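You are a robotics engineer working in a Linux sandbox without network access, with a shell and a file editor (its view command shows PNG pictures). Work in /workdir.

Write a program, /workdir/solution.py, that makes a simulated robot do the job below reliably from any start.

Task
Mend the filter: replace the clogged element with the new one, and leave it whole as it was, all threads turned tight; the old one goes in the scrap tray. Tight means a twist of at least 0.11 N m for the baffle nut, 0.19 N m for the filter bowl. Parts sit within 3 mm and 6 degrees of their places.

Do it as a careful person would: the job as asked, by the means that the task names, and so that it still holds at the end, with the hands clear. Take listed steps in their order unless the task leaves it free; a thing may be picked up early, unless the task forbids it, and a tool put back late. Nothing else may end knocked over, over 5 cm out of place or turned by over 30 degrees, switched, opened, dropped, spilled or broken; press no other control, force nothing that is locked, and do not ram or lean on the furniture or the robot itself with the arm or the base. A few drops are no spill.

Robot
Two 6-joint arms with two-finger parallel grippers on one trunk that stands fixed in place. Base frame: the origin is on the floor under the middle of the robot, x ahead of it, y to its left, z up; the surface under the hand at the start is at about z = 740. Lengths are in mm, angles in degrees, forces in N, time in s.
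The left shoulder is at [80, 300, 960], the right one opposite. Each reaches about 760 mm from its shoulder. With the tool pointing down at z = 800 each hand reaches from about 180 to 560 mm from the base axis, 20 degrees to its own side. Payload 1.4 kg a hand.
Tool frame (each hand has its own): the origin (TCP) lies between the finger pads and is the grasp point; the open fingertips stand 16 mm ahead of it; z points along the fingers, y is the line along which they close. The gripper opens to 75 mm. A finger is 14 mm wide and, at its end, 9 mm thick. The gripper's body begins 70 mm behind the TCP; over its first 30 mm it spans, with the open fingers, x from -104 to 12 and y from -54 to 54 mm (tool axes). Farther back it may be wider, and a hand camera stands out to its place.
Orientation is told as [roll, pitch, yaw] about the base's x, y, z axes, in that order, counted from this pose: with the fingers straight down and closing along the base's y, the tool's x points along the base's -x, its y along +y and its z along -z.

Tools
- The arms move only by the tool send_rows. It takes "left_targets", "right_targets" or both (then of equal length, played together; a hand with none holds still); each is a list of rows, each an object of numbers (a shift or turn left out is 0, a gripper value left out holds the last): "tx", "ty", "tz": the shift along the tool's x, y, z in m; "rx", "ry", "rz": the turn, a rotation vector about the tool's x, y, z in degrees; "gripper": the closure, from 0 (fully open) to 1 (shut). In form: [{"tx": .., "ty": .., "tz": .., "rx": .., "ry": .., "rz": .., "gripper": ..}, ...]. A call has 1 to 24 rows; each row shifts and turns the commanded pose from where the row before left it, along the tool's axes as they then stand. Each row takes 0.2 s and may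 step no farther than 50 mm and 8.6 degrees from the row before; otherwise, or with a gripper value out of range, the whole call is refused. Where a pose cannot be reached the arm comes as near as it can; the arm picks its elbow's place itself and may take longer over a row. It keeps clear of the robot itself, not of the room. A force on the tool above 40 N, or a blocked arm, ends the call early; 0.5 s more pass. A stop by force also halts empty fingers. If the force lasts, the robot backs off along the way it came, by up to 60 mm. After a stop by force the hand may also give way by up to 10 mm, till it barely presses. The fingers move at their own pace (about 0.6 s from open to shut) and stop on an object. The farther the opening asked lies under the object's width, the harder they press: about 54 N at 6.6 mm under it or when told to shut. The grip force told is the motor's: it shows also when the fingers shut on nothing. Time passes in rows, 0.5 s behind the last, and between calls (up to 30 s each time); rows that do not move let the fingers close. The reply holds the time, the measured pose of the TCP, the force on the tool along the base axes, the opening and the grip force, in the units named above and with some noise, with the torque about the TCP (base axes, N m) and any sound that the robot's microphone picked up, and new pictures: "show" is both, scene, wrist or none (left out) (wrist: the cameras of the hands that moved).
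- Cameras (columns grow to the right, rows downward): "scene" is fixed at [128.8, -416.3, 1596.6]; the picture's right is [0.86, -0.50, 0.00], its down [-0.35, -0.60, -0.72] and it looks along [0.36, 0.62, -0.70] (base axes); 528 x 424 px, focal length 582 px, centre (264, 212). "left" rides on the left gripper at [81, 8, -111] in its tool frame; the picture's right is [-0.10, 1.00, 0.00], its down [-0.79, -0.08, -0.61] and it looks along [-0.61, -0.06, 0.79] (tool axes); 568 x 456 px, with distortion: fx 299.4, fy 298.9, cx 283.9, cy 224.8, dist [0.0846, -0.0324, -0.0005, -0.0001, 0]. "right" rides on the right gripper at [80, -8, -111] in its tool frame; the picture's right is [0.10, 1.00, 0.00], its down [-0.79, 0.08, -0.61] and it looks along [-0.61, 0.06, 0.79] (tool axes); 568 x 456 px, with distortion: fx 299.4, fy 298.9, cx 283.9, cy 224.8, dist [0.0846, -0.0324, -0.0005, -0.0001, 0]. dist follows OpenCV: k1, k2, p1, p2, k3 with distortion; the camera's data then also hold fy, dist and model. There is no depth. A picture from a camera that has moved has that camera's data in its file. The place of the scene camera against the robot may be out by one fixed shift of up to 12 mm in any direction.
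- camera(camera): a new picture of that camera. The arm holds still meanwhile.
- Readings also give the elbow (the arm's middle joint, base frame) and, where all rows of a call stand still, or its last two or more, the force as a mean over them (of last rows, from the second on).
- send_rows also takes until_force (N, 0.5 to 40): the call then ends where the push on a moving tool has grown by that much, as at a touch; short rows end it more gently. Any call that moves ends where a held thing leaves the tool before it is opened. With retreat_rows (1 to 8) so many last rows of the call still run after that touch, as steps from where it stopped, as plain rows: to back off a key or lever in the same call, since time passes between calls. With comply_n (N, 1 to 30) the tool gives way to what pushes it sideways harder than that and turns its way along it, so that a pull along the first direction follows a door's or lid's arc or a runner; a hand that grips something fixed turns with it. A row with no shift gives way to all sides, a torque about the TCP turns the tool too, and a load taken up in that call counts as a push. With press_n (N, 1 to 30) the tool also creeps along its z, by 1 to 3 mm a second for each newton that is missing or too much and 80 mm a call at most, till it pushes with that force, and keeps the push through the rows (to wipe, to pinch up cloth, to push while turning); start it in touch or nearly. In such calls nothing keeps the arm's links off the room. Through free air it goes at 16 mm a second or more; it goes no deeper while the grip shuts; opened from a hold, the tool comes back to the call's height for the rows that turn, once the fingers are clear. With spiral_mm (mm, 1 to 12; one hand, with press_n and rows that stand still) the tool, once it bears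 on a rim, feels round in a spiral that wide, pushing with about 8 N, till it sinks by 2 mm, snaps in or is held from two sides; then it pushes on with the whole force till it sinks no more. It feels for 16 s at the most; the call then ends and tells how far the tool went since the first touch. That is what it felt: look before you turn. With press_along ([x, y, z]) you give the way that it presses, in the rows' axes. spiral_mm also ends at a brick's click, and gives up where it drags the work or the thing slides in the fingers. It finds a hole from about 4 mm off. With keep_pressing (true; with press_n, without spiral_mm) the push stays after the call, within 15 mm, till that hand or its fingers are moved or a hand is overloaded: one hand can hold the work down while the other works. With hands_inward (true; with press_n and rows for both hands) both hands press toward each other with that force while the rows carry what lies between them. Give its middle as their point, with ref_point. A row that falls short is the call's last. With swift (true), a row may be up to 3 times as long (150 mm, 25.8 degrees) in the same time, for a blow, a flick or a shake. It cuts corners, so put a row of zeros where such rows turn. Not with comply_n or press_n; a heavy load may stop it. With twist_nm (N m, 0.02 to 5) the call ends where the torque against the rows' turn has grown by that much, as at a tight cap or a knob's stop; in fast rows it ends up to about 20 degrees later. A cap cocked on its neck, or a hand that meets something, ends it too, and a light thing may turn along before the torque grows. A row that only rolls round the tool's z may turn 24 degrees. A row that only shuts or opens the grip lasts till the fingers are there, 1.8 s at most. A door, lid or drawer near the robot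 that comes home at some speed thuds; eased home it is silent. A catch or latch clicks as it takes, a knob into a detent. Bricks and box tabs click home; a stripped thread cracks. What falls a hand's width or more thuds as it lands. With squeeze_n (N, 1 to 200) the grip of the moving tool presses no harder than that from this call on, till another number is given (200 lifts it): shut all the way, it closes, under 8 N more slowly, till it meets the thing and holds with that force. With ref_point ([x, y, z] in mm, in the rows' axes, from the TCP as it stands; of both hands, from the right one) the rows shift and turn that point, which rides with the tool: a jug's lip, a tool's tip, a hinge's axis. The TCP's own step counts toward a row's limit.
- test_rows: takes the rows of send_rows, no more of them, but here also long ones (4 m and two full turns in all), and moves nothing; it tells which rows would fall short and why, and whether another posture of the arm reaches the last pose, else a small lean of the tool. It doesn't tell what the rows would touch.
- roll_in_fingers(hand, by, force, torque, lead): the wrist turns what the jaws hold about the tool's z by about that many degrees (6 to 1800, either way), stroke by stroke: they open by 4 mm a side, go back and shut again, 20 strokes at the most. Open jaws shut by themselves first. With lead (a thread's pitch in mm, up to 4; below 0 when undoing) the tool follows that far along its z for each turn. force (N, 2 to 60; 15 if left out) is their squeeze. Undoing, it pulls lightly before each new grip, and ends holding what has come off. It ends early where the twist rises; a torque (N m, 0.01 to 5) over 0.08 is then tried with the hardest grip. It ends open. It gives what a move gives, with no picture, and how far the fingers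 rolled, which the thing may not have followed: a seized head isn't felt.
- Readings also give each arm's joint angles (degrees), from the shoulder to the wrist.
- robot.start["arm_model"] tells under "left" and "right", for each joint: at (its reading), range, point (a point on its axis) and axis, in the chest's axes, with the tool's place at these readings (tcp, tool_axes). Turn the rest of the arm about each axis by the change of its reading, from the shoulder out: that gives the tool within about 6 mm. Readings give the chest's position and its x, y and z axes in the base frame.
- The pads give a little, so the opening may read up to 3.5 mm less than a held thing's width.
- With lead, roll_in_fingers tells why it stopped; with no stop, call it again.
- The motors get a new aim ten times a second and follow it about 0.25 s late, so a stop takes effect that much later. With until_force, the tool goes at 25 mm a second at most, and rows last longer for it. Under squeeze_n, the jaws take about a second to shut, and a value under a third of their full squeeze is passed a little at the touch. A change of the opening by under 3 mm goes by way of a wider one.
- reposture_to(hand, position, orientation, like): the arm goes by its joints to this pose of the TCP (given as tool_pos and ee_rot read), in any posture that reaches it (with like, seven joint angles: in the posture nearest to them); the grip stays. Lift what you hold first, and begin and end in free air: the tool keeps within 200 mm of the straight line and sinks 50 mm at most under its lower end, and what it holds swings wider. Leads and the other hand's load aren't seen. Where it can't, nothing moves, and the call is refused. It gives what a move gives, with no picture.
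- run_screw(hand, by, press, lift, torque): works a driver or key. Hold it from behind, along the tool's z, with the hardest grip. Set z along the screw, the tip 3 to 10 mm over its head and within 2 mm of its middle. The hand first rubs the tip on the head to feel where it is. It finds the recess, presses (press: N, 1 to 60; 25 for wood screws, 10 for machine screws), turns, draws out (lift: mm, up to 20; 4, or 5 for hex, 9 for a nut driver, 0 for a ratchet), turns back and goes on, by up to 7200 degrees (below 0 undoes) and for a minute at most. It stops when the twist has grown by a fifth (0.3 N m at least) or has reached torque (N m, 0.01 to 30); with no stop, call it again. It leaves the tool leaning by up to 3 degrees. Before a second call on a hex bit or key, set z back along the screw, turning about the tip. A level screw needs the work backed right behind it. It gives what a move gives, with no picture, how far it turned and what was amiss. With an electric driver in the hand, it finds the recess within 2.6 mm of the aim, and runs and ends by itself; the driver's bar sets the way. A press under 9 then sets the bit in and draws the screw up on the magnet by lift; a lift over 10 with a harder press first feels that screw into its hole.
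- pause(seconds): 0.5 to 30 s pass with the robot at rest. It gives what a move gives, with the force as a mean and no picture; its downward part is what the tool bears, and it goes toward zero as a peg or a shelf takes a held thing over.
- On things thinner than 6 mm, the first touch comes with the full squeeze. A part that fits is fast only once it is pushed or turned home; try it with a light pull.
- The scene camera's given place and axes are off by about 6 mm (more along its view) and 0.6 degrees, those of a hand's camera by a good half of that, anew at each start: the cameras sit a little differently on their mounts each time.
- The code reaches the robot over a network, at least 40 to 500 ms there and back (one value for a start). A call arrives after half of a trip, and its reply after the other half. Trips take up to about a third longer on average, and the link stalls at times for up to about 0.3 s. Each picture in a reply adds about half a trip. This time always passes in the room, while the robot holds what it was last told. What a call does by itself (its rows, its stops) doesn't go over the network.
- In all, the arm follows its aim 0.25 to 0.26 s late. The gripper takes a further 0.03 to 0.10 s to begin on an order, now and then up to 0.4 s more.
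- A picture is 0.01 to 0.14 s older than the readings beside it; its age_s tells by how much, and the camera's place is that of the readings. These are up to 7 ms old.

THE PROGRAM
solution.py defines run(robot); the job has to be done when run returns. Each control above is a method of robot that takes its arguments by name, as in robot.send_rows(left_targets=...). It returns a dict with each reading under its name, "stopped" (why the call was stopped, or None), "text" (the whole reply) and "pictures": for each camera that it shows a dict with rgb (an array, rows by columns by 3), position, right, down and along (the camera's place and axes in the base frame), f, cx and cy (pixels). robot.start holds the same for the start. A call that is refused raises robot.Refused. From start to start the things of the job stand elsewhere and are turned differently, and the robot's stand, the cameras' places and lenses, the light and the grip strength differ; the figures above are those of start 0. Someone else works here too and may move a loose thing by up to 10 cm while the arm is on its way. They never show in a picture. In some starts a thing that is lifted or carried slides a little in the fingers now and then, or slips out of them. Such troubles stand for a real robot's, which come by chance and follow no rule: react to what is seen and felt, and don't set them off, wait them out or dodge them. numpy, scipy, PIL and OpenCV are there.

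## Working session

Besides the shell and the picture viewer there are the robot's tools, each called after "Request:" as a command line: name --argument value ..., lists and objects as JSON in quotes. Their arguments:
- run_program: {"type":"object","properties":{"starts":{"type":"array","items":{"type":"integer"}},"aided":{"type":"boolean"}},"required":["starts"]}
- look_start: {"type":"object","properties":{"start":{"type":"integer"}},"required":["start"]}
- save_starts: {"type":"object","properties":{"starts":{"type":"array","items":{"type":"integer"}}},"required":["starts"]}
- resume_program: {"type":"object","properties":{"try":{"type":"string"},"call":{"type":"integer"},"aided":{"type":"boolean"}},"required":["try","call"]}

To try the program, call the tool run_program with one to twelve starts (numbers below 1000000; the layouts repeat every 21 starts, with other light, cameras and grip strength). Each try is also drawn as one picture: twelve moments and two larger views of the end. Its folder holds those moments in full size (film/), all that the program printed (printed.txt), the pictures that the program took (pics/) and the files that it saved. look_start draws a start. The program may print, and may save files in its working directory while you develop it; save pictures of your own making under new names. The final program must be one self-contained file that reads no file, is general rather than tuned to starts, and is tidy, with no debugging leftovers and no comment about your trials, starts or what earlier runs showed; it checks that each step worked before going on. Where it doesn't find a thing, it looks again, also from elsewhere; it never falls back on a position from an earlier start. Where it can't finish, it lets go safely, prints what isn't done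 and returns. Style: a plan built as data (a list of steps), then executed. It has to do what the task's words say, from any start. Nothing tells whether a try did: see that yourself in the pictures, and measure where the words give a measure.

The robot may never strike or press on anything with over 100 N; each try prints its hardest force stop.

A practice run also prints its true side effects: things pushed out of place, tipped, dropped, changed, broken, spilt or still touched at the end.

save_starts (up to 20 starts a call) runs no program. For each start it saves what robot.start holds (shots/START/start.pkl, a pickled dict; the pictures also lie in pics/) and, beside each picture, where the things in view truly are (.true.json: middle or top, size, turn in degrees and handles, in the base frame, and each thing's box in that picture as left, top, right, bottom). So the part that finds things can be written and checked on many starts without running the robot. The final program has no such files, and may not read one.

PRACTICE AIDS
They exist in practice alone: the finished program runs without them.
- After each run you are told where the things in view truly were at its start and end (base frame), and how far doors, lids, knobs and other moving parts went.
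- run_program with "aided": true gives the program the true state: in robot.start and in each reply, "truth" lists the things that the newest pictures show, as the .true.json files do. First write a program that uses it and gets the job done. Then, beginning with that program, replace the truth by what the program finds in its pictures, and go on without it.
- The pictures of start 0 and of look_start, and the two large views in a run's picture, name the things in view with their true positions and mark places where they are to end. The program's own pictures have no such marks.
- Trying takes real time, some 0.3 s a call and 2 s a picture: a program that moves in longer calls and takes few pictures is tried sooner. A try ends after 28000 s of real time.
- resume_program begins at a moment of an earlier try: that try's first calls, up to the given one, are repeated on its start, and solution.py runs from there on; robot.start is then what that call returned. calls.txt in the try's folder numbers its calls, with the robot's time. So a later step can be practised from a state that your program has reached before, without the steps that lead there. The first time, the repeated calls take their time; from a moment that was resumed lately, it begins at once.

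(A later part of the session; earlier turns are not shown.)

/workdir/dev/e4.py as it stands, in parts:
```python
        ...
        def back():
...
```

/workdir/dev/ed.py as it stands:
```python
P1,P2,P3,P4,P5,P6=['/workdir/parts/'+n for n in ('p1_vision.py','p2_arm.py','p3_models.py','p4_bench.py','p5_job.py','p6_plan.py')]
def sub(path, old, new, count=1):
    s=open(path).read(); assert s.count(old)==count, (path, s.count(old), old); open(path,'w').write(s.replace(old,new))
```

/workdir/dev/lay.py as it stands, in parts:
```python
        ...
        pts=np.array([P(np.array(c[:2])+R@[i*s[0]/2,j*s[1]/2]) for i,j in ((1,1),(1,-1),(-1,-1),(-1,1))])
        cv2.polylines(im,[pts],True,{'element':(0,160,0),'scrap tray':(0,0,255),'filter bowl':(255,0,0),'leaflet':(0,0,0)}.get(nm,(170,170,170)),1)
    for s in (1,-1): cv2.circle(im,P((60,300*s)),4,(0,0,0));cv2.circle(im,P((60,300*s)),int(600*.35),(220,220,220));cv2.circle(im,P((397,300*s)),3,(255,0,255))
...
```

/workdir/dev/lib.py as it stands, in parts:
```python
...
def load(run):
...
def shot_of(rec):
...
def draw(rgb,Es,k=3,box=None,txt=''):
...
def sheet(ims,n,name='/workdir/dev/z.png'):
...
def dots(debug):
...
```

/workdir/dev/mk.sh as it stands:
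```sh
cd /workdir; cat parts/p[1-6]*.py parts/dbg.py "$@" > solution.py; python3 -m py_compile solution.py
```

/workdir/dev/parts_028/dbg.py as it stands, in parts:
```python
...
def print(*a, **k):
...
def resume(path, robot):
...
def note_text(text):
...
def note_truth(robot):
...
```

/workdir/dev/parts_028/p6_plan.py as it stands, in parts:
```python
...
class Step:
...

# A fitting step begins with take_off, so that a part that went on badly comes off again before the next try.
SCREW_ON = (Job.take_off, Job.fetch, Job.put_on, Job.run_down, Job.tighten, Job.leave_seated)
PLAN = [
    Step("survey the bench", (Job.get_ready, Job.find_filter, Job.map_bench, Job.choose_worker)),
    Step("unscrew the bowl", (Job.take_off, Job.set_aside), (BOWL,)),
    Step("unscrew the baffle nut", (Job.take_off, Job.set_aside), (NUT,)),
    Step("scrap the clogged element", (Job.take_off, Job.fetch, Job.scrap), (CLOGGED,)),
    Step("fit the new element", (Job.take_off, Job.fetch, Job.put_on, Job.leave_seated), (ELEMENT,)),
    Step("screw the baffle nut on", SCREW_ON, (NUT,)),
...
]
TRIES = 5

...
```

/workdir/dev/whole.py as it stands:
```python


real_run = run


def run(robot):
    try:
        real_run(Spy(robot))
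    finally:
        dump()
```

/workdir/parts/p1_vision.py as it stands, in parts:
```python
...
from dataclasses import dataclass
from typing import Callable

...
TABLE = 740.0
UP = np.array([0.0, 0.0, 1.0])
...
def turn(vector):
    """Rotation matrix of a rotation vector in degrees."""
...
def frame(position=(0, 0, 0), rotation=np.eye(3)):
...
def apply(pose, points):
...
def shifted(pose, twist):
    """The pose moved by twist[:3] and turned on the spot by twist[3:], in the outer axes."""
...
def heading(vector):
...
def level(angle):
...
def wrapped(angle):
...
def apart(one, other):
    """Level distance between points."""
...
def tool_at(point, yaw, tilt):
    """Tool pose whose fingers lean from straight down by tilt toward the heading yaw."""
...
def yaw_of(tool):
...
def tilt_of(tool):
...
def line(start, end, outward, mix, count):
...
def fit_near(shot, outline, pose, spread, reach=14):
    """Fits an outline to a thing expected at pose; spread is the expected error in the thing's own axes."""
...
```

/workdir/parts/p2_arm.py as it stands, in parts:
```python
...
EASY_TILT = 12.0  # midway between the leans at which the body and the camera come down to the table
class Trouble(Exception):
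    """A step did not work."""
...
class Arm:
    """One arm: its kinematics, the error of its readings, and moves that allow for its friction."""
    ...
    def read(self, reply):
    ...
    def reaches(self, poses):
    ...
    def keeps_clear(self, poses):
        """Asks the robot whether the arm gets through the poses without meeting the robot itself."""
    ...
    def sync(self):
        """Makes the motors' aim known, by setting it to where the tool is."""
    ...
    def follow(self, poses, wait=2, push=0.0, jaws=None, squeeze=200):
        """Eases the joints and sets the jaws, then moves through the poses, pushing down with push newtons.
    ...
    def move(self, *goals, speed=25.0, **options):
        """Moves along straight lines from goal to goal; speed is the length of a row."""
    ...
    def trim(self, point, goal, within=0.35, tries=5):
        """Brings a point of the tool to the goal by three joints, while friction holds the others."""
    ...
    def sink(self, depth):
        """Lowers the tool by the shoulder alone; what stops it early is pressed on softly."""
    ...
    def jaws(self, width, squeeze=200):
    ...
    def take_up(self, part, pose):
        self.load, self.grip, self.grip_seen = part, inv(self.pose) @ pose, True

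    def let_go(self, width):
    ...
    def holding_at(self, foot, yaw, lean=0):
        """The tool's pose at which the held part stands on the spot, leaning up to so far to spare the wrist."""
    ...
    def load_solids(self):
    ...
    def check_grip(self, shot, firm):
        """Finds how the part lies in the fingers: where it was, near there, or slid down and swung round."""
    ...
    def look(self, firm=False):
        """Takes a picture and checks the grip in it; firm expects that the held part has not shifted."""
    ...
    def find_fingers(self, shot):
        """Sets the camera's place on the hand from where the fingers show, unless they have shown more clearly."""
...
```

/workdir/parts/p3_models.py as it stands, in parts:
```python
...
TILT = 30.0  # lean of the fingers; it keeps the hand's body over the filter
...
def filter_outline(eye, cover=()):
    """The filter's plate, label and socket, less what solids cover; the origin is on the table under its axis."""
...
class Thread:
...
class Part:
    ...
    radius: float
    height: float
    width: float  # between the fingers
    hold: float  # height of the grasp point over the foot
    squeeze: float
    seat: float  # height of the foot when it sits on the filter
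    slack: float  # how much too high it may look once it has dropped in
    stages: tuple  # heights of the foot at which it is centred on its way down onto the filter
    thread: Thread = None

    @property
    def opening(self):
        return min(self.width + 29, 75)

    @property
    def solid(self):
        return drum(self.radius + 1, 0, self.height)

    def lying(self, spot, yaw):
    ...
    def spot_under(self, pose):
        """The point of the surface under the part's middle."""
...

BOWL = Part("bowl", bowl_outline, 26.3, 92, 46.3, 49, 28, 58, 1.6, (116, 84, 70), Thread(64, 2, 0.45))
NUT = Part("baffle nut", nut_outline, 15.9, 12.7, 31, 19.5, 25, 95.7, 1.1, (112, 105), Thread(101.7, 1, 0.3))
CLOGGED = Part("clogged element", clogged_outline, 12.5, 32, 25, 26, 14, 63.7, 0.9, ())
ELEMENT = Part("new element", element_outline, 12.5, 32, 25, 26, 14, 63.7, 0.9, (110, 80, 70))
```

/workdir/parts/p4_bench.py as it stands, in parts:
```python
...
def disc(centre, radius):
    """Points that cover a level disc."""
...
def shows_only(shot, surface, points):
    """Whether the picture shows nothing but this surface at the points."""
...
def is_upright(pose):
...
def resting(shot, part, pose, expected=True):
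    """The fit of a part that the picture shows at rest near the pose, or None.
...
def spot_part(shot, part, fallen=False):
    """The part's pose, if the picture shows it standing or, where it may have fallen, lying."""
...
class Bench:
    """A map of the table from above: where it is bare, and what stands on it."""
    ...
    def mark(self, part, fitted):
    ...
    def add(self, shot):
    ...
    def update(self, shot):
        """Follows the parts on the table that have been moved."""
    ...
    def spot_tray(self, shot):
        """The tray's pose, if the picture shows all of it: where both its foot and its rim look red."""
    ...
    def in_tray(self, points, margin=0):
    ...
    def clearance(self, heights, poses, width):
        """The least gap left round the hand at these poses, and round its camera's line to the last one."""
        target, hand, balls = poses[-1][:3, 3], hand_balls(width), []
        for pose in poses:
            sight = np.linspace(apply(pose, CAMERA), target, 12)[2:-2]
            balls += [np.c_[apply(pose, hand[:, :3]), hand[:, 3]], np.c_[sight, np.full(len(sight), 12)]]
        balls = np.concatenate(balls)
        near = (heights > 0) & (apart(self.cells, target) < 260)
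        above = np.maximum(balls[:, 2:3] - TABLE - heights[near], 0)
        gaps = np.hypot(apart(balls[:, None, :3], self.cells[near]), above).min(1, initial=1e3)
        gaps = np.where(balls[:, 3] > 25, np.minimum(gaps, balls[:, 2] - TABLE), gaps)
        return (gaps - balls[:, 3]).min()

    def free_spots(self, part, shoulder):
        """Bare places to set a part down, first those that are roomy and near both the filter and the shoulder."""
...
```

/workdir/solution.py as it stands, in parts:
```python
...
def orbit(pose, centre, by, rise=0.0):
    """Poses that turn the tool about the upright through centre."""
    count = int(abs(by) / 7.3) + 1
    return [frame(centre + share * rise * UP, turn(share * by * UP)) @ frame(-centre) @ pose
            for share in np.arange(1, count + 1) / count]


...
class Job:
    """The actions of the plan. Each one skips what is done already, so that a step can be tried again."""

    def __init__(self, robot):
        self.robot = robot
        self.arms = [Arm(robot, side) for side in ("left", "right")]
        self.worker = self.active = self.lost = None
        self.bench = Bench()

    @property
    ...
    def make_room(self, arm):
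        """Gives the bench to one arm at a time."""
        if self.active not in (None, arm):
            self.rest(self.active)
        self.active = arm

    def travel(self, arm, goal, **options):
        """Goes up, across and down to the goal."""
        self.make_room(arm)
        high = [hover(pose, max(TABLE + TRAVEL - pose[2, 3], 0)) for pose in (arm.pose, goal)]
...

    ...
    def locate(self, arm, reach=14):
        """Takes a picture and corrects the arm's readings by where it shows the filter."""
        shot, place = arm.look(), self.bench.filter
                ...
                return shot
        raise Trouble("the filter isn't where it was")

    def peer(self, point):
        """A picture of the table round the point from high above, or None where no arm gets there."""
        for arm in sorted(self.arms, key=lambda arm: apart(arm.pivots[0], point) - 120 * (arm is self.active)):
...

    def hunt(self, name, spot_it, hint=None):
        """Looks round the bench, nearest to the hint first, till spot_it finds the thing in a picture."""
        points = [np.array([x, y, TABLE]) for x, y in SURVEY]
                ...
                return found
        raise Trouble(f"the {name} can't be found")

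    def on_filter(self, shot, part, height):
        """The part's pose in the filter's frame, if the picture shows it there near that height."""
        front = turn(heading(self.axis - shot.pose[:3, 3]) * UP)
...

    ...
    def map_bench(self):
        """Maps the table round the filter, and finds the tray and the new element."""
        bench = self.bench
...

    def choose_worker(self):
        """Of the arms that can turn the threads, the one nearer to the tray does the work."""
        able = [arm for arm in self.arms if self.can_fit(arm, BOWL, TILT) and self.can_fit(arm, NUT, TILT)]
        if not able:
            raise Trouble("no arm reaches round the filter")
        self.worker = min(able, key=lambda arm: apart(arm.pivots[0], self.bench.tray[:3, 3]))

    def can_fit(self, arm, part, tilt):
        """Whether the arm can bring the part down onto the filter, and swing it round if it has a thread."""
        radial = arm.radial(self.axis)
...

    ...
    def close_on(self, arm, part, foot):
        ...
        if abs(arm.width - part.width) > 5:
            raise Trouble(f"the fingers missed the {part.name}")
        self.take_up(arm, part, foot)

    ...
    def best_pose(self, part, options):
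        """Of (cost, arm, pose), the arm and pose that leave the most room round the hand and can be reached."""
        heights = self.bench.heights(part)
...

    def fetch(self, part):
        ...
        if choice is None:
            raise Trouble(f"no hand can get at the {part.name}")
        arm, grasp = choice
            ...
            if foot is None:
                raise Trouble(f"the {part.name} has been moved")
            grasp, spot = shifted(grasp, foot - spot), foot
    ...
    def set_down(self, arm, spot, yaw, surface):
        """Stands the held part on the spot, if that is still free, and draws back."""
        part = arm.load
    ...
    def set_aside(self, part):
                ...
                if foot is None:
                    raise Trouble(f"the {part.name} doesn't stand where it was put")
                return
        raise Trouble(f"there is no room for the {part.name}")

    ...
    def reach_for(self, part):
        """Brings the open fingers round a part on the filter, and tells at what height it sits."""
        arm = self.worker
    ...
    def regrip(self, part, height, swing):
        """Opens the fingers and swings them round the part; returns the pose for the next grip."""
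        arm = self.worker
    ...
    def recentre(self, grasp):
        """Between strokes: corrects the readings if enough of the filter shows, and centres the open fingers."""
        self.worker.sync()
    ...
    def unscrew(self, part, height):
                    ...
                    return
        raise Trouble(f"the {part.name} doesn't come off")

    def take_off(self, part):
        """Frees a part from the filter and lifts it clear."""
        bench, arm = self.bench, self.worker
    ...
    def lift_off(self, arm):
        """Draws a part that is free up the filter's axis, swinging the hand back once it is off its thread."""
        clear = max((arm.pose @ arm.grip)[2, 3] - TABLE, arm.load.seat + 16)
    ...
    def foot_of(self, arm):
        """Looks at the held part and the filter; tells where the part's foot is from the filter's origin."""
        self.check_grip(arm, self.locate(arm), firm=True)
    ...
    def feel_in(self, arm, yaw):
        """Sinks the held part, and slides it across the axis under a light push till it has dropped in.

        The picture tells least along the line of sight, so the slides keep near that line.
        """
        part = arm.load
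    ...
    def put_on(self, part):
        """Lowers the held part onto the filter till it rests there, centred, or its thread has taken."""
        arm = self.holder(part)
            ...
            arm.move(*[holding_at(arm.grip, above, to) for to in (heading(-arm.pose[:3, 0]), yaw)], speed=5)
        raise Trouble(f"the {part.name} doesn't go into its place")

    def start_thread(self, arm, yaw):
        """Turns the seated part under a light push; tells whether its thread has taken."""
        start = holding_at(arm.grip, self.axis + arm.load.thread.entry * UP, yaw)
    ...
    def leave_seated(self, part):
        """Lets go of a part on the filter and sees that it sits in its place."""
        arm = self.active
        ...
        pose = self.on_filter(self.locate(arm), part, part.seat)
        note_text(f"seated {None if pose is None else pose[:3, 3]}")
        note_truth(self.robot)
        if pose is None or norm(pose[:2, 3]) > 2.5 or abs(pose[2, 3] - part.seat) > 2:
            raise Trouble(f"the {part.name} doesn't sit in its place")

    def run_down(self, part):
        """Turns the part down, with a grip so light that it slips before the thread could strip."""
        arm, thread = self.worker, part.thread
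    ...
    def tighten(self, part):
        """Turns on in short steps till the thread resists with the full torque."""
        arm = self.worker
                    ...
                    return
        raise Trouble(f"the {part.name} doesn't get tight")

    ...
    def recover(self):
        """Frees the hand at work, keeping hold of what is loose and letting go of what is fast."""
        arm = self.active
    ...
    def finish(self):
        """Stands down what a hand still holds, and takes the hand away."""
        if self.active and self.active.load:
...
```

```bash
cd /workdir && cat > parts/p5_job.py <<'E'


# ------------------------------------------------------------------ the job

SWING = 65.0  # half of a turning stroke
TRAVEL = 180.0  # height over the table at which the tool clears everything but the leaflet
CARRY = 145.0  # the same for the foot of a held part
LOOK = 120.0  # height from which the hand looks at a place before it goes down
SURVEY = [(450, 100), (450, -70), (450, 270), (450, -240), (330, 0), (560, 150), (560, -150), (330, 180), (330, -180)]


def hover(pose, lift):
    """The pose drawn up and back along the fingers, so that the camera still sees its place."""
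    slope = np.tan(np.radians(np.clip(tilt_of(pose), 0, 38)))
    return shifted(pose, lift * (UP - slope * level(yaw_of(pose))))


def orbit(pose, centre, by, rise=0.0):
    """Poses that turn the tool about the upright through centre."""
    count = int(abs(by) / 7.3) + 1
    return [frame(centre + share * rise * UP, turn(share * by * UP)) @ frame(-centre) @ pose
            for share in np.arange(1, count + 1) / count]


class Job:
    """The actions of the plan. Each one skips what is done already, so that a step can be tried again."""

    def __init__(self, robot):
        self.robot = robot
        self.arms = [Arm(robot, side) for side in ("left", "right")]
        self.bench = Bench()
        self.worker = None  # the arm that turns the threads
        self.active = None  # the arm that is over the bench
        self.lost = None  # a part whose place is unknown
        self.misfit = None  # a part that is on the filter, but not as it should be

    @property
    def axis(self):
        return self.bench.filter[:3, 3]

    def holder(self, part):
        return next((arm for arm in self.arms if arm.load is part), None)

    # ---- moving about

    def rest(self, arm):
        self.travel(arm, tool_at([290, np.sign(arm.pivots[0, 1]) * 320, TABLE + 240], 0, 15))
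        self.active = None

    def make_room(self, arm):
        """Gives the bench to one arm at a time."""
        if self.active not in (None, arm):
            self.rest(self.active)
        self.active = arm

    def travel(self, arm, goal, **options):
        """Goes up, across and down to the goal."""
        self.make_room(arm)
        start = arm.pose
        height = TABLE + max([TRAVEL] + [CARRY + start[2, 3] - solid[:, 2].min() for solid in arm.load_solids()])
        lift, drop = max(height - start[2, 3], 0), max(height - goal[2, 3], 0)
        up = shifted(start, lift * UP) if arm.load else hover(start, lift)
        arm.move(up, hover(goal, drop), goal, speed=30, **options)

    def best_pose(self, part, options):
        """Of (cost, arm, pose), the arm and pose that leave the most room round the hand and can be reached."""
        heights = self.bench.heights(part)
        rated = []
        for cost, arm, pose in options:
            poses = [hover(pose, lift) for lift in (LOOK, 45, 0)]
            room = self.bench.clearance(heights, poses, part.opening)
            if room > 2:
                rated.append((cost - min(room, 25), arm, poses))
        for merit, arm, poses in sorted(rated, key=lambda option: option[0]):
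            path = [hover(poses[-1], TRAVEL - part.hold)] + poses + [shifted(poses[-1], 30 * UP)]
            if arm.reaches(path):
                self.make_room(arm)
                if arm.keeps_clear(path + [shifted(pose, [-8, 0, 0]) for pose in path]):
                    note_text(f"best_pose {arm.side} merit {merit:.1f} at {poses[-1][:3, 3]} yaw {yaw_of(poses[-1]):.0f} tilt {tilt_of(poses[-1]):.0f}")
                    return arm, poses[-1]
        return None

    # ---- looking

    def locate(self, arm, reach=14, firm=False):
        """Takes a picture and corrects the arm's readings by where it shows the filter."""
        shot, place = arm.look(firm), self.bench.filter
        cover = [apply(inv(place), solid) for solid in arm.load_solids()]
        outline = capped_outline if BOWL in self.bench.fitted else lambda eye: filter_outline(eye, cover)
        for wide in (reach, 44):
            if arm.locate(shot, outline, place, wide):
                return shot
        raise Trouble("the filter isn't where it was")

    def peer(self, point):
        """A picture of the table round the point from high above, or None where no arm gets there."""
        for arm in sorted(self.arms, key=lambda arm: apart(arm.pivots[0], point) - 120 * (arm is self.active)):
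            yaw = arm.radial(point)
            pose = tool_at(np.r_[point[:2], TABLE + 250] - 100 * level(yaw), yaw, 15)
            if pose[0, 3] > 250 and arm.reaches([pose]):
                self.travel(arm, pose)
                shot = arm.look()
                if arm.mount_share < 0.9 and arm.width > 70:
                    arm.find_fingers(shot)
                if self.bench.filter is not None:
                    arm.locate(shot, whole_outline if BOWL in self.bench.fitted else filter_outline,
                               self.bench.filter, 36)
                    self.bench.add(shot)
                    self.bench.update(shot)
                return shot
        return None

    def hunt(self, name, spot_it, hint=None):
        """Looks round the bench, nearest to the hint first, till spot_it finds the thing in a picture."""
        points = [np.array([x, y, TABLE]) for x, y in SURVEY]
        if hint is not None:
            points = [hint] + sorted(points, key=lambda point: apart(point, hint))
        for point in points:
            shot = self.peer(point)
            found = None if shot is None else spot_it(shot)
            if found is not None:
                return found
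        raise Trouble(f"the {name} can't be found")

    def find(self, part):
        """Looks for a loose part, enters it in the map and tells its pose."""
        bench = self.bench
        pose = self.hunt(part.name, lambda shot: spot_part(shot, part, fallen=True), bench.spots.get(part))
        bench.spots[part] = part.spot_under(pose)
        note_text(f"found {part.name} at {bench.spots[part]} axis {pose[:3, 2]}")
        if part is CLOGGED and bench.in_tray(bench.spots[part]):
            bench.scrapped.append(part)
        return pose

    def on_filter(self, shot, part, height):
        """The part's pose in the filter's frame, if the picture shows it there near that height."""
        front = turn(heading(self.axis - shot.pose[:3, 3]) * UP)
        fit = fit_near(shot, part.outline, frame(self.axis + height * UP, front), [1.5, 1.5, 4, 1.5, 1.5, 0.01])
        return frame(-self.axis) @ fit.pose if fit.share > 0.53 else None

    # ---- the survey

    def get_ready(self):
        for arm in self.arms:
            arm.sync()
            arm.move(shifted(arm.pose, [-30, 0, 70]))
            self.rest(arm)
            arm.find_fingers(arm.look())

    def find_filter(self):
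        if self.bench.filter is None:
            self.bench.filter = self.hunt("filter", spot_filter)

    def map_bench(self):
        """Maps the table round the filter, and finds the tray and the new element."""
        bench = self.bench
        for offset in ((-40, 150, 0), (-70, 0, 0), (-40, -150, 0)):
            shot = self.peer(apply(bench.filter, offset))
            if shot is not None:
                tray, element = bench.spot_tray(shot), spot_part(shot, ELEMENT)
                bench.tray = bench.tray if tray is None else tray
                if element is not None:
                    bench.spots[ELEMENT] = element[:3, 3]
        if bench.tray is None:
            bench.tray = self.hunt("scrap tray", bench.spot_tray)
        if ELEMENT not in bench.spots:
            self.find(ELEMENT)

    def choose_worker(self):
        """Of the arms that can turn the threads, the one nearer to the tray does the work."""
        able = [arm for arm in self.arms if self.can_fit(arm, BOWL, TILT) and self.can_fit(arm, NUT, TILT)]
        if not able:
            raise Trouble("no arm reaches round the filter")
        self.worker = min(able, key=lambda arm: apart(arm.pivots[0], self.bench.tray[:3, 3]))

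    def can_fit(self, arm, part, tilt):
        """Whether the arm can bring the part down onto the filter, and swing it round if it has a thread."""
        radial = arm.radial(self.axis)
        down = [part.grasp(self.axis + z * UP, radial, tilt) for z in (130, part.seat)]
        return arm.reaches(down) and (not part.thread or all(
            arm.reaches(orbit(down[-1], self.axis, sense * (SWING + 3))) for sense in (-1, 1)))

    # ---- taking and setting down

    def confirm_grip(self, arm, part):
        if abs(arm.width - part.width) > 5:
            self.lost = part
            raise Trouble(f"the fingers missed the {part.name}")

    def close_on(self, arm, part, pose):
        arm.jaws(0, part.squeeze)
        self.confirm_grip(arm, part)
        arm.take_up(part, pose)

    def standing_grasps(self, part, spot):
        """Ways to grip a standing part, by the arms that can bring it to the filter."""
        return [(0.05 * abs(swing) + 0.7 * abs(tilt - TILT) + 6 * (tilt > TILT) + 6 * (arm is not self.worker), arm,
                 part.grasp(spot, arm.radial(spot) + swing, tilt))
                for arm in self.arms for tilt in (TILT, 20, 38)
                if self.can_fit(arm, part, tilt) and (not part.thread or self.can_fit(arm, part, TILT))
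                for swing in range(-75, 76, 15)]

    def lying_grasps(self, part, pose):
        """Ways to grip a lying part; the cheap ones leave the wrist room to raise its top."""
        middle, options = apply(pose, part.height / 2 * UP), []
        for arm, side, tilt in product(self.arms, (1, -1), range(-35, 46, 10)):
            yaw = heading(side * pose[:3, 2])
            strain = min(abs(tilt + 90 * top - EASY_TILT) for top in ((1, -1) if part.reversible else (side,)))
            options.append((3 * strain + 0.1 * abs(wrapped(yaw - arm.radial(middle))), arm,
                            tool_at(middle, yaw, tilt) @ frame(-7 * UP)))
        return options

    def pick_up(self, part, pose):
        """Lifts a part from the table, correcting the way down by what the camera sees."""
        options = self.standing_grasps(part, pose[:3, 3]) if is_upright(pose) else self.lying_grasps(part, pose)
        choice = self.best_pose(part, options)
        if choice is None:
            raise Trouble(f"no hand can get at the {part.name}")
        arm, grasp = choice
        self.travel(arm, hover(grasp, LOOK), jaws=part.opening)
        arm.sync()
        for lift in (part.height - part.hold + 30, 0, None):
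            fit = resting(arm.look(), part, pose)
            if fit is None:
                raise Trouble(f"the {part.name} has been moved")
            grasp, pose = fit.pose @ inv(pose) @ grasp, fit.pose
            if lift is None:
                arm.trim(np.zeros(3), grasp[:3, 3] + UP, within=1.2, tries=3)
            else:
                arm.move(shifted(hover(grasp, lift), 4 * UP), speed=12 if lift else 7)
        self.close_on(arm, part, pose)
        del self.bench.spots[part]
        arm.move(shifted(arm.pose, 25 * UP), speed=10)
        arm.look()

    def fetch(self, part):
        """Gets a loose part well into a hand; one that lies or has shifted is stood up and taken anew."""
        bench = self.bench
        for _ in range(5):
            arm = self.holder(part)
            if part in bench.fitted + bench.scrapped or (arm and arm.grips_well):
                return
            self.set_aside(part)
            pose = self.find(part)
            if part not in bench.scrapped:
                self.pick_up(part, pose)
        raise Trouble(f"the {part.name} doesn't stay in the fingers")

    def lower_onto(self, arm, spot, yaw, lean, surface):
        """Stands the held part on the spot, if that is still free, and draws back."""
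        part = arm.load
        self.travel(arm, hover(arm.holding_at(spot, yaw, lean), LOOK))
        for lift in (60, 8):
            shot = arm.look()
            shot.hidden |= shot.cover([apply(inv(shot.pose), solid) for solid in arm.load_solids()])
            if lift > 50 and arm.grip_seen and not shows_only(shot, surface, disc(spot, part.radius + 8)):
                return False
            arm.move(hover(arm.holding_at(spot, yaw, lean), lift), speed=15)
        arm.move(arm.holding_at(spot - 4 * UP, yaw, lean), speed=4)
        arm.let_go(part.opening)
        arm.move(hover(arm.pose, 80), speed=15)
        return True

    def set_down(self, arm, spots, surface):
        """Stands the held part on the first of the spots that will do, and sees that it stays there."""
        part, tries = arm.load, 3
        for lean, spot in product((0, 10, 16, 22, 40, 70), spots):
            radial = arm.radial(spot)
            choice = self.best_pose(part, [(0.05 * abs(swing), arm, arm.holding_at(spot, radial + swing, lean))
                                           for swing in range(-45, 46, 15)])
            if choice and self.lower_onto(arm, spot, yaw_of(choice[1]), lean, surface):
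                fit = resting(arm.look(), part, frame(spot))
                self.bench.spots[part] = spot if fit is None else fit.pose[:3, 3]
                if fit is None:
                    raise Trouble(f"the {part.name} doesn't stand where it was put")
                return True
            tries -= choice is not None
            if not tries:
                break
        return False

    def set_aside(self, part):
        arm = self.holder(part)
        if arm and not self.set_down(arm, self.bench.free_spots(part, arm.pivots[0]), "table"):
            raise Trouble(f"there is no room for the {part.name}")

    def scrap(self, part):
        bench, arm = self.bench, self.holder(part)
        if part in bench.scrapped:
            return
        spots = [apply(bench.tray, (x, y, z)) for z in (4, 25) for x in (0, -25, 25) for y in (0, -12, 12)]
        if not self.set_down(arm, spots, "tray"):
            bench.tray = self.hunt("scrap tray", bench.spot_tray, bench.tray[:3, 3])
            raise Trouble("the tray wasn't where the hand could get at it")
        bench.scrapped.append(part)

    # ---- taking parts off the filter

    def grasp_on_filter(self, arm, part, height, swing=0.0):
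        return part.grasp(self.axis + height * UP, arm.radial(self.axis) + swing)

    def reach_for(self, part):
        """Brings the open fingers round a part on the filter, and tells at what height it sits."""
        arm = self.worker
        height = part.seat
        self.travel(arm, hover(self.grasp_on_filter(arm, part, height), 75), jaws=part.opening)
        arm.sync()
        for lift in (30, 0):
            pose = self.on_filter(self.locate(arm, 30), part, height)
            if part.thread and pose is not None:
                height = np.clip(pose[2, 3], part.seat, part.thread.entry)
            arm.move(hover(self.grasp_on_filter(arm, part, height), lift), speed=12)
        self.locate(arm)
        return height

    def regrip(self, part, height, swing):
        """Opens the fingers and swings them round the part; returns the pose for the next grip."""
        arm = self.worker
        grasp = self.grasp_on_filter(arm, part, height, swing)
        arm.load = None
        arm.move(grasp, jaws=part.opening if arm.width < part.opening - 5 else None)
        return grasp

    def recentre(self, grasp):
        """Between strokes: corrects the readings if enough of the filter shows, and centres the open fingers."""
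        self.worker.sync()
        with suppress(Trouble):
            self.locate(self.worker)
        self.worker.trim(np.zeros(3), grasp[:3, 3], within=1.2, tries=2)

    def is_free(self, arm):
        """Pulls lightly at the gripped part, and more where in doubt; one that is off its thread comes along."""
        before = arm.pose
        for lift, fast, free in ((8, -np.inf, 5.5), (16, 4, 7.5), (24, 8, 8)):
            arm.follow([shifted(before, (lift - 4) * UP), shifted(before, lift * UP)])
            rise = arm.pose[2, 3] - before[2, 3]
            note_text(f"rise {rise:.1f}")
            if rise > free:
                return True
            if rise < fast:
                break
        arm.follow([before], wait=1)
        return False

    def unscrew(self, part, height):
        arm, thread = self.worker, part.thread
        rise = thread.pitch * 2 * SWING / 360
        for stroke in range(int(1.6 * (thread.entry - part.seat) / rise)):
            grasp = self.regrip(part, height, -SWING)
            if stroke % 4 == 0:
                self.recentre(grasp)
            arm.follow(orbit(grasp, self.axis, 2 * SWING, rise), wait=1, jaws=0, squeeze=part.squeeze)
            self.confirm_grip(arm, part)
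            height = min(height + rise, thread.entry)
            if height > thread.entry - 1.5:
                arm.take_up(part, frame(self.axis + height * UP))
                if self.is_free(arm):
                    return
        raise Trouble(f"the {part.name} doesn't come off")

    def lift_off(self, arm):
        """Draws a part that is free up the filter's axis, swinging the hand back once it is off its thread."""
        self.bench.mark(arm.load, fitted=False)
        if arm.grips_well and apart(arm.foot, self.axis) < 10:
            clear = max(arm.foot[2] - TABLE, arm.load.seat + 16)
            arm.move(arm.holding_at(self.axis + clear * UP, yaw_of(arm.pose)),
                     arm.holding_at(self.axis + 128 * UP, arm.radial(self.axis)), speed=8)

    def take_off(self, part):
        """Frees a part from the filter and lifts it clear."""
        arm = self.worker
        if part not in self.bench.fitted:
            return
        height = self.reach_for(part)
        if part.thread:
            self.unscrew(part, height)
        else:
            arm.trim(np.zeros(3), self.grasp_on_filter(arm, part, height)[:3, 3], within=1.0)
            self.close_on(arm, part, frame(self.axis + height * UP))
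        self.lift_off(arm)
        with suppress(Trouble):
            self.locate(arm)

    # ---- putting parts on the filter

    def take_off_misfit(self, part):
        if self.misfit is part:
            self.take_off(part)
            self.misfit = None

    def foot_of(self, arm, reach=14, firm=True):
        """Looks at the held part and the filter; tells where the part's foot is from the filter's origin."""
        self.locate(arm, reach, firm)
        note_text(f"foot {arm.foot - self.axis}")
        note_truth(self.robot)
        if not arm.grips_well:
            raise Trouble(f"the {arm.load.name} has shifted in the fingers")
        return arm.foot - self.axis

    def centre_at(self, arm, height, yaw, within):
        """Lowers the held part to just over that height and brings it onto the filter's axis."""
        arm.move(arm.holding_at(self.axis + (height + 2) * UP, yaw), speed=5)
        for _ in range(3):
            foot = self.foot_of(arm)
            if norm(foot[:2]) < within:
                return
            if norm(foot[:2]) > 12:
                raise Trouble(f"the {arm.load.name} has caught on the filter")
            arm.trim(arm.grip[:3, 3], self.axis + min(foot[2], height + 2) * UP, tries=1)

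    def feel_in(self, arm, yaw):
        """Sinks the held part, and slides it across the axis under a light push till it has dropped in.

        The picture tells least along the line of sight, so the slides keep near that line.
        """
        part = arm.load
        rest = part.thread.entry if part.thread else part.seat
        arm.sink(self.foot_of(arm)[2] - rest + 1.5)
        for overshoot in (3, 4, 5, 6, None):
            foot = self.foot_of(arm)
            off = foot * [1, 1, 0]
            if norm(off) < 2.5 and foot[2] < rest + part.slack + 0.7 * (overshoot is None):
                return True
            if norm(off) > 5 or overshoot is None:
                return False
            way = off + 0.7 * np.sign(off @ level(yaw)) * level(yaw)
            middle = self.axis + max(rest, foot[2] - 2) * UP
            arm.follow([arm.holding_at(middle - way / norm(way) * beyond, yaw)
                        for beyond in np.linspace(0, overshoot, 4)], push=1.0)

    def start_thread(self, arm, yaw):
        """Turns the seated part under a light push; tells whether its thread has taken."""
        start = arm.holding_at(self.axis + arm.load.thread.entry * UP, yaw)
        arm.follow(orbit(start, self.axis, arm.radial(self.axis) - SWING - yaw), push=2.0)
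        return not self.is_free(arm)

    def put_on(self, part):
        """Lowers the held part onto the filter till it rests there, centred, or its thread has taken."""
        arm = self.holder(part)
        if arm is None:
            return
        if part.thread:
            self.worker = arm
        radial = arm.radial(self.axis)
        yaw = radial + (10 if part.thread else np.clip(wrapped(heading(self.bench.filter[:3, 0]) - radial), -25, 25))
        self.travel(arm, hover(arm.holding_at(self.axis + 70 * UP, yaw), 80))
        arm.sync()
        self.foot_of(arm, 30, firm=False)
        arm.move(arm.holding_at(self.axis + 132 * UP, yaw), speed=12, wait=0)
        for stages in [part.stages] + [part.stages[-1:]] * 3:
            for height in stages:
                self.centre_at(arm, height, yaw, 1.4 if height == stages[-1] else 2.5)
            if self.feel_in(arm, yaw) and (not part.thread or self.start_thread(arm, yaw)):
                self.bench.mark(part, fitted=True)
                return
            above = self.axis + (stages[-1] + 6) * UP
            arm.move(*[arm.holding_at(above, to) for to in (yaw_of(arm.pose), yaw)], speed=5)
        raise Trouble(f"the {part.name} doesn't go into its place")

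    def run_down(self, part):
        """Turns the part down, with a grip so light that it slips before the thread could strip."""
        arm, thread = self.worker, part.thread
        drop = thread.pitch * 2 * SWING / 360
        height = thread.entry - drop / 2 if arm.load else self.reach_for(part)
        for stroke in range(int((height - part.seat) / drop - 0.6)):
            grasp = self.regrip(part, height, SWING)
            if stroke % 4 == 0:
                self.recentre(grasp)
            arm.follow(orbit(grasp, self.axis, -2 * SWING, -drop), jaws=0, squeeze=10)
            self.confirm_grip(arm, part)
            height -= drop
            if arm.twist > 0.15:
                return

    def tighten(self, part):
        """Turns on in short steps till the thread resists with the full torque."""
        arm = self.worker
        for _ in range(7):
            grasp = self.regrip(part, part.seat + 0.5, SWING)
            self.recentre(grasp)
            arm.jaws(0, part.squeeze)
            self.confirm_grip(arm, part)
            left = 2 * SWING
            while left > 0:
                step = min(18 if arm.twist < 0.1 else 8 if arm.twist < 0.2 else 4, left)
                poses = orbit(grasp, self.axis, -step)
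                arm.follow(poses, wait=3)
                grasp, left = poses[-1], left - step
                if arm.twist > part.thread.torque:
                    return
        self.misfit = part
        raise Trouble(f"the {part.name} doesn't get tight")

    def leave_seated(self, part):
        """Lets go of a part on the filter and sees that it sits in its place."""
        arm = self.active
        arm.let_go(part.opening)
        if part.thread:
            self.regrip(part, part.seat + 1, 0)
        arm.move(hover(arm.pose, 14), speed=8)
        pose = self.on_filter(self.locate(arm), part, part.seat)
        note_text(f"seated {None if pose is None else pose[:3, 3]}")
        note_truth(self.robot)
        if pose is None or norm(pose[:2, 3]) > 2.5 or abs(pose[2, 3] - part.seat) > 2:
            self.misfit = part
            raise Trouble(f"the {part.name} doesn't sit in its place")

    # ---- after a trouble

    def recover(self):
        """Frees the hand at work, keeping hold of what is loose and letting go of what is fast."""
        arm = self.active
        if arm is None:
            return
        arm.read(self.robot.pause(seconds=1))
        arm.sync()
        part = arm.load
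        if part and arm.width < part.width - 7:
            self.lost, arm.load = part, None
            self.bench.spots[part] = np.r_[arm.pose[:2, 3], TABLE]
        elif part:
            arm.look()
            if apart(arm.foot, self.axis) < 10 and arm.foot[2] < TABLE + 122:
                if self.is_free(arm):
                    self.lift_off(arm)
                else:
                    self.bench.mark(part, fitted=True)
                    arm.load = None
        if arm.load is None:
            arm.jaws(min(max(arm.width + 25, 55), 75))
            if apart(arm.pose[:3, 3], self.axis) < 25:
                arm.move(tool_at(arm.pose[:3, 3], arm.radial(self.axis), TILT))

    def trace(self):
        """Finds where a part went that is not in the fingers: back onto the filter, or onto the table."""
        part, bench, arm = self.lost, self.bench, self.worker
        if part is None:
            return
        self.travel(arm, hover(self.grasp_on_filter(arm, part, part.seat), 75), jaws=75)
        bench.mark(part, fitted=self.on_filter(self.locate(arm, 30), part, part.seat + 3) is not None)
        if part in bench.fitted:
            self.misfit = part
            bench.spots.pop(part, None)
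        else:
            self.find(part)
        self.lost = None

    def finish(self):
        """Stands down what a hand still holds, and takes the hand away."""
        for arm in self.arms:
            if arm.load:
                self.set_aside(arm.load)
        if self.active:
            self.rest(self.active)
E
python3 - <<'E'
exec(open('/workdir/dev/ed.py').read())
sub(P1,'from typing import Callable','from itertools import product\nfrom typing import Callable')
sub(P2,'''        self.load, self.grip, self.grip_seen = part, inv(self.pose) @ pose, True
''','''        """Notes the pose of the part in the fingers; of two like ends, the one easier to raise counts as its top."""
        grip = inv(self.pose) @ pose
        if part.reversible and abs(tilt_of(inv(grip)) - EASY_TILT) > 90:
            grip = grip @ frame(part.height * UP, turn([0, 180, 0]))
        self.grip = grip @ frame(rotation=turn((heading(grip[1]) - 90) * UP))
        self.load, self.grip_seen = part, True
''')
sub(P3,'''    thread: Thread = None
''','''    thread: Thread = None
    reversible: bool = True  # its two ends are alike
''')
sub(P3,'Thread(64, 2, 0.45))','Thread(64, 2, 0.45), False)')
sub(P4,'np.full(len(sight), 12)','np.full(len(sight), 8)')
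sub(P6,'''# A fitting step begins with take_off, so that a part that went on badly comes off again before the next try.
SCREW_ON = (Job.take_off, Job.fetch, Job.put_on, Job.run_down, Job.tighten, Job.leave_seated)''','''PUT_ON = (Job.take_off_misfit, Job.fetch, Job.put_on)
SCREW_ON = PUT_ON + (Job.run_down, Job.tighten, Job.leave_seated)''')
sub(P6,'(Job.take_off, Job.fetch, Job.put_on, Job.leave_seated), (ELEMENT,)','PUT_ON + (Job.leave_seated,), (ELEMENT,)')
sub(P6,'TRIES = 5','TRIES = 6')
E
sh dev/mk.sh dev/whole.py
cat > dev/o4.py <<'E'
# wide grip search on logged pictures
import sys,time;sys.path.insert(0,'/workdir/dev')
from lib import *
import lib
ims=[]
for run,cp,idx in (('028_start15','6_put_on',(80,81,82,85,86)),('028_start18','1_set_aside',(13,14,15))):
    d=load(run);job=resume(f'{run}/cp_{cp}.pkl',None);arm=job.holder(BOWL);g=arm.grip
    for i in idx:
        r=d['shots'][i];sh=shot_of(r);arm.q=r['q'];sh.pose=arm.pose@arm.mount;arm.grip=g
        F=[];lib.note_fit=lambda n,f:F.append(f)
        t=time.time();arm.check_grip(sh,False)
        f=max(F,key=lambda f:f.merit)
        T=[t for t in r['truth'] if t['name']=='filter bowl'][0]
        print(run,i,arm.grip_seen,f'{f.share:.2f}',inv(arm.grip)[:3,3],'tilt %.0f'%(tilt_of(inv(arm.grip))-tilt_of(arm.pose)),T['tilt'],'%.1fs'%(time.time()-t),arm.grips_well)
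        ims.append(draw(sh.rgb,dots(f.debug),1,(100,0,468,400),str(i)))
sheet(ims,4)
E
python3 dev/o4.py
```

```text
028_start15 80 True 1.00 [ 1.85 -0.24 69.41] tilt -2 1 4.9s False
028_start15 81 True 1.00 [ 1.94 -0.27 73.23] tilt -1 1 4.8s False
028_start15 82 True 0.95 [ 1.96 -0.31 73.2 ] tilt 3 6 4.7s False
028_start15 85 True 0.77 [-1.62 -0.19 68.64] tilt 49 53 3.8s False
028_start15 86 True 0.68 [-0.45  0.06 67.63] tilt 58 61 4.1s False
028_start18 13 True 0.91 [ 0.99 -0.35 76.57] tilt -11 11 2.7s False
028_start18 14 True 0.98 [ 2.88 -0.46 76.36] tilt -22 22 2.8s False
028_start18 15 True 0.98 [ 2.75 -0.3  77.32] tilt -23 23 2.9s False
```

View /workdir/dev/z.png

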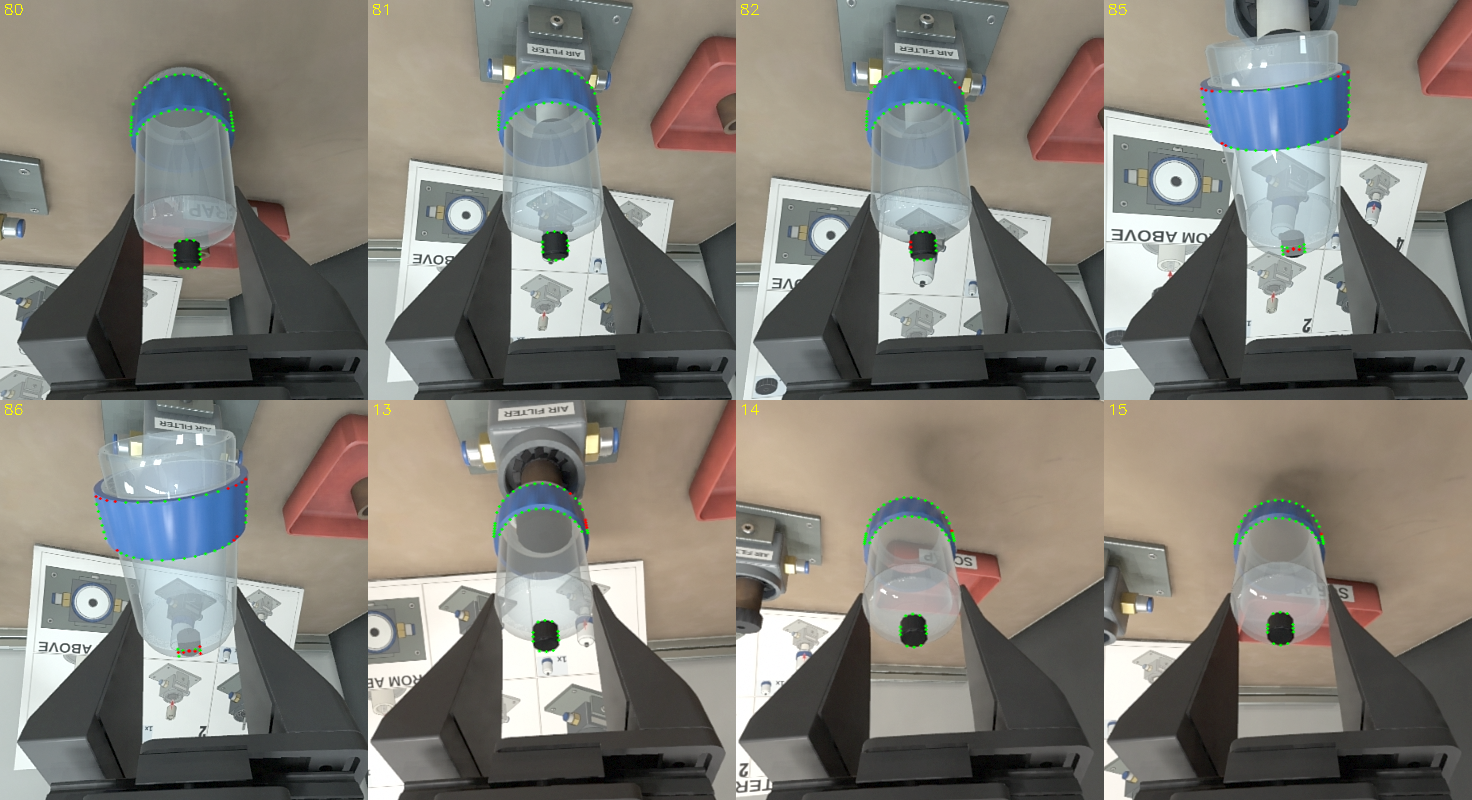

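```bash
cd /workdir && cat > dev/drop.py <<'E'


RNG = np.random.default_rng()
DROPPED = set()


def dropper(key, kind):
    def drop(job, part):
        if key in DROPPED:
            return
        DROPPED.add(key)
        arm = job.holder(part)
        spots = job.bench.free_spots(part, arm.pivots[0])[:10]
        for _ in range(60):
            spot = spots[RNG.integers(len(spots))]
            tilt, z = {0: (RNG.choice([10, 50]), 140), 1: (-22, 45 + part.hold), 2: (72, 125)}[kind]
            pose = tool_at(spot + z * UP, arm.radial(spot) + RNG.uniform(-70, 70), tilt)
            if arm.reaches([hover(pose, 60), pose]) and job.bench.clearance(job.bench.heights(part), [hover(pose, 60), pose], 60) > 10 and arm.keeps_clear([hover(pose, 60), pose]):
                job.travel(arm, pose)
                arm.load = None
                arm.jaws(75)
                arm.jaws(0)
                arm.load = part
                print(f"The drop {key} at {spot} tilt {tilt}")
                raise Trouble("dropped on purpose")
    return drop


def report(job, part):
    arm = job.holder(part)
    print(f"The {part.name} is back in the hand: {None if arm is None else (inv(arm.grip)[:3, 3], round(tilt_of(inv(arm.grip))))}")


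def drops(part, kinds):
    return [Step(f"drop {part.name} {i}", (Job.fetch, dropper((part.name, i), k), report), (part,)) for i, k in enumerate(kinds)]


def aside(part):
    return [Step("aside", (Job.set_aside,), (part,))]


def off(part):
    return [Step("off " + part.name, (Job.take_off,), (part,))]


PLAN[:] = (PLAN[:1] + drops(ELEMENT, (1, 2, 0)) + aside(ELEMENT) + off(BOWL) + drops(BOWL, (1, 2, 0)) + aside(BOWL)
           + off(NUT) + drops(NUT, (0, 0)) + aside(NUT) + off(CLOGGED) + drops(CLOGGED, (1,)) + PLAN[3:4])
E
sh dev/mk.sh dev/drop.py dev/whole.py
```

```text
(no output)
```

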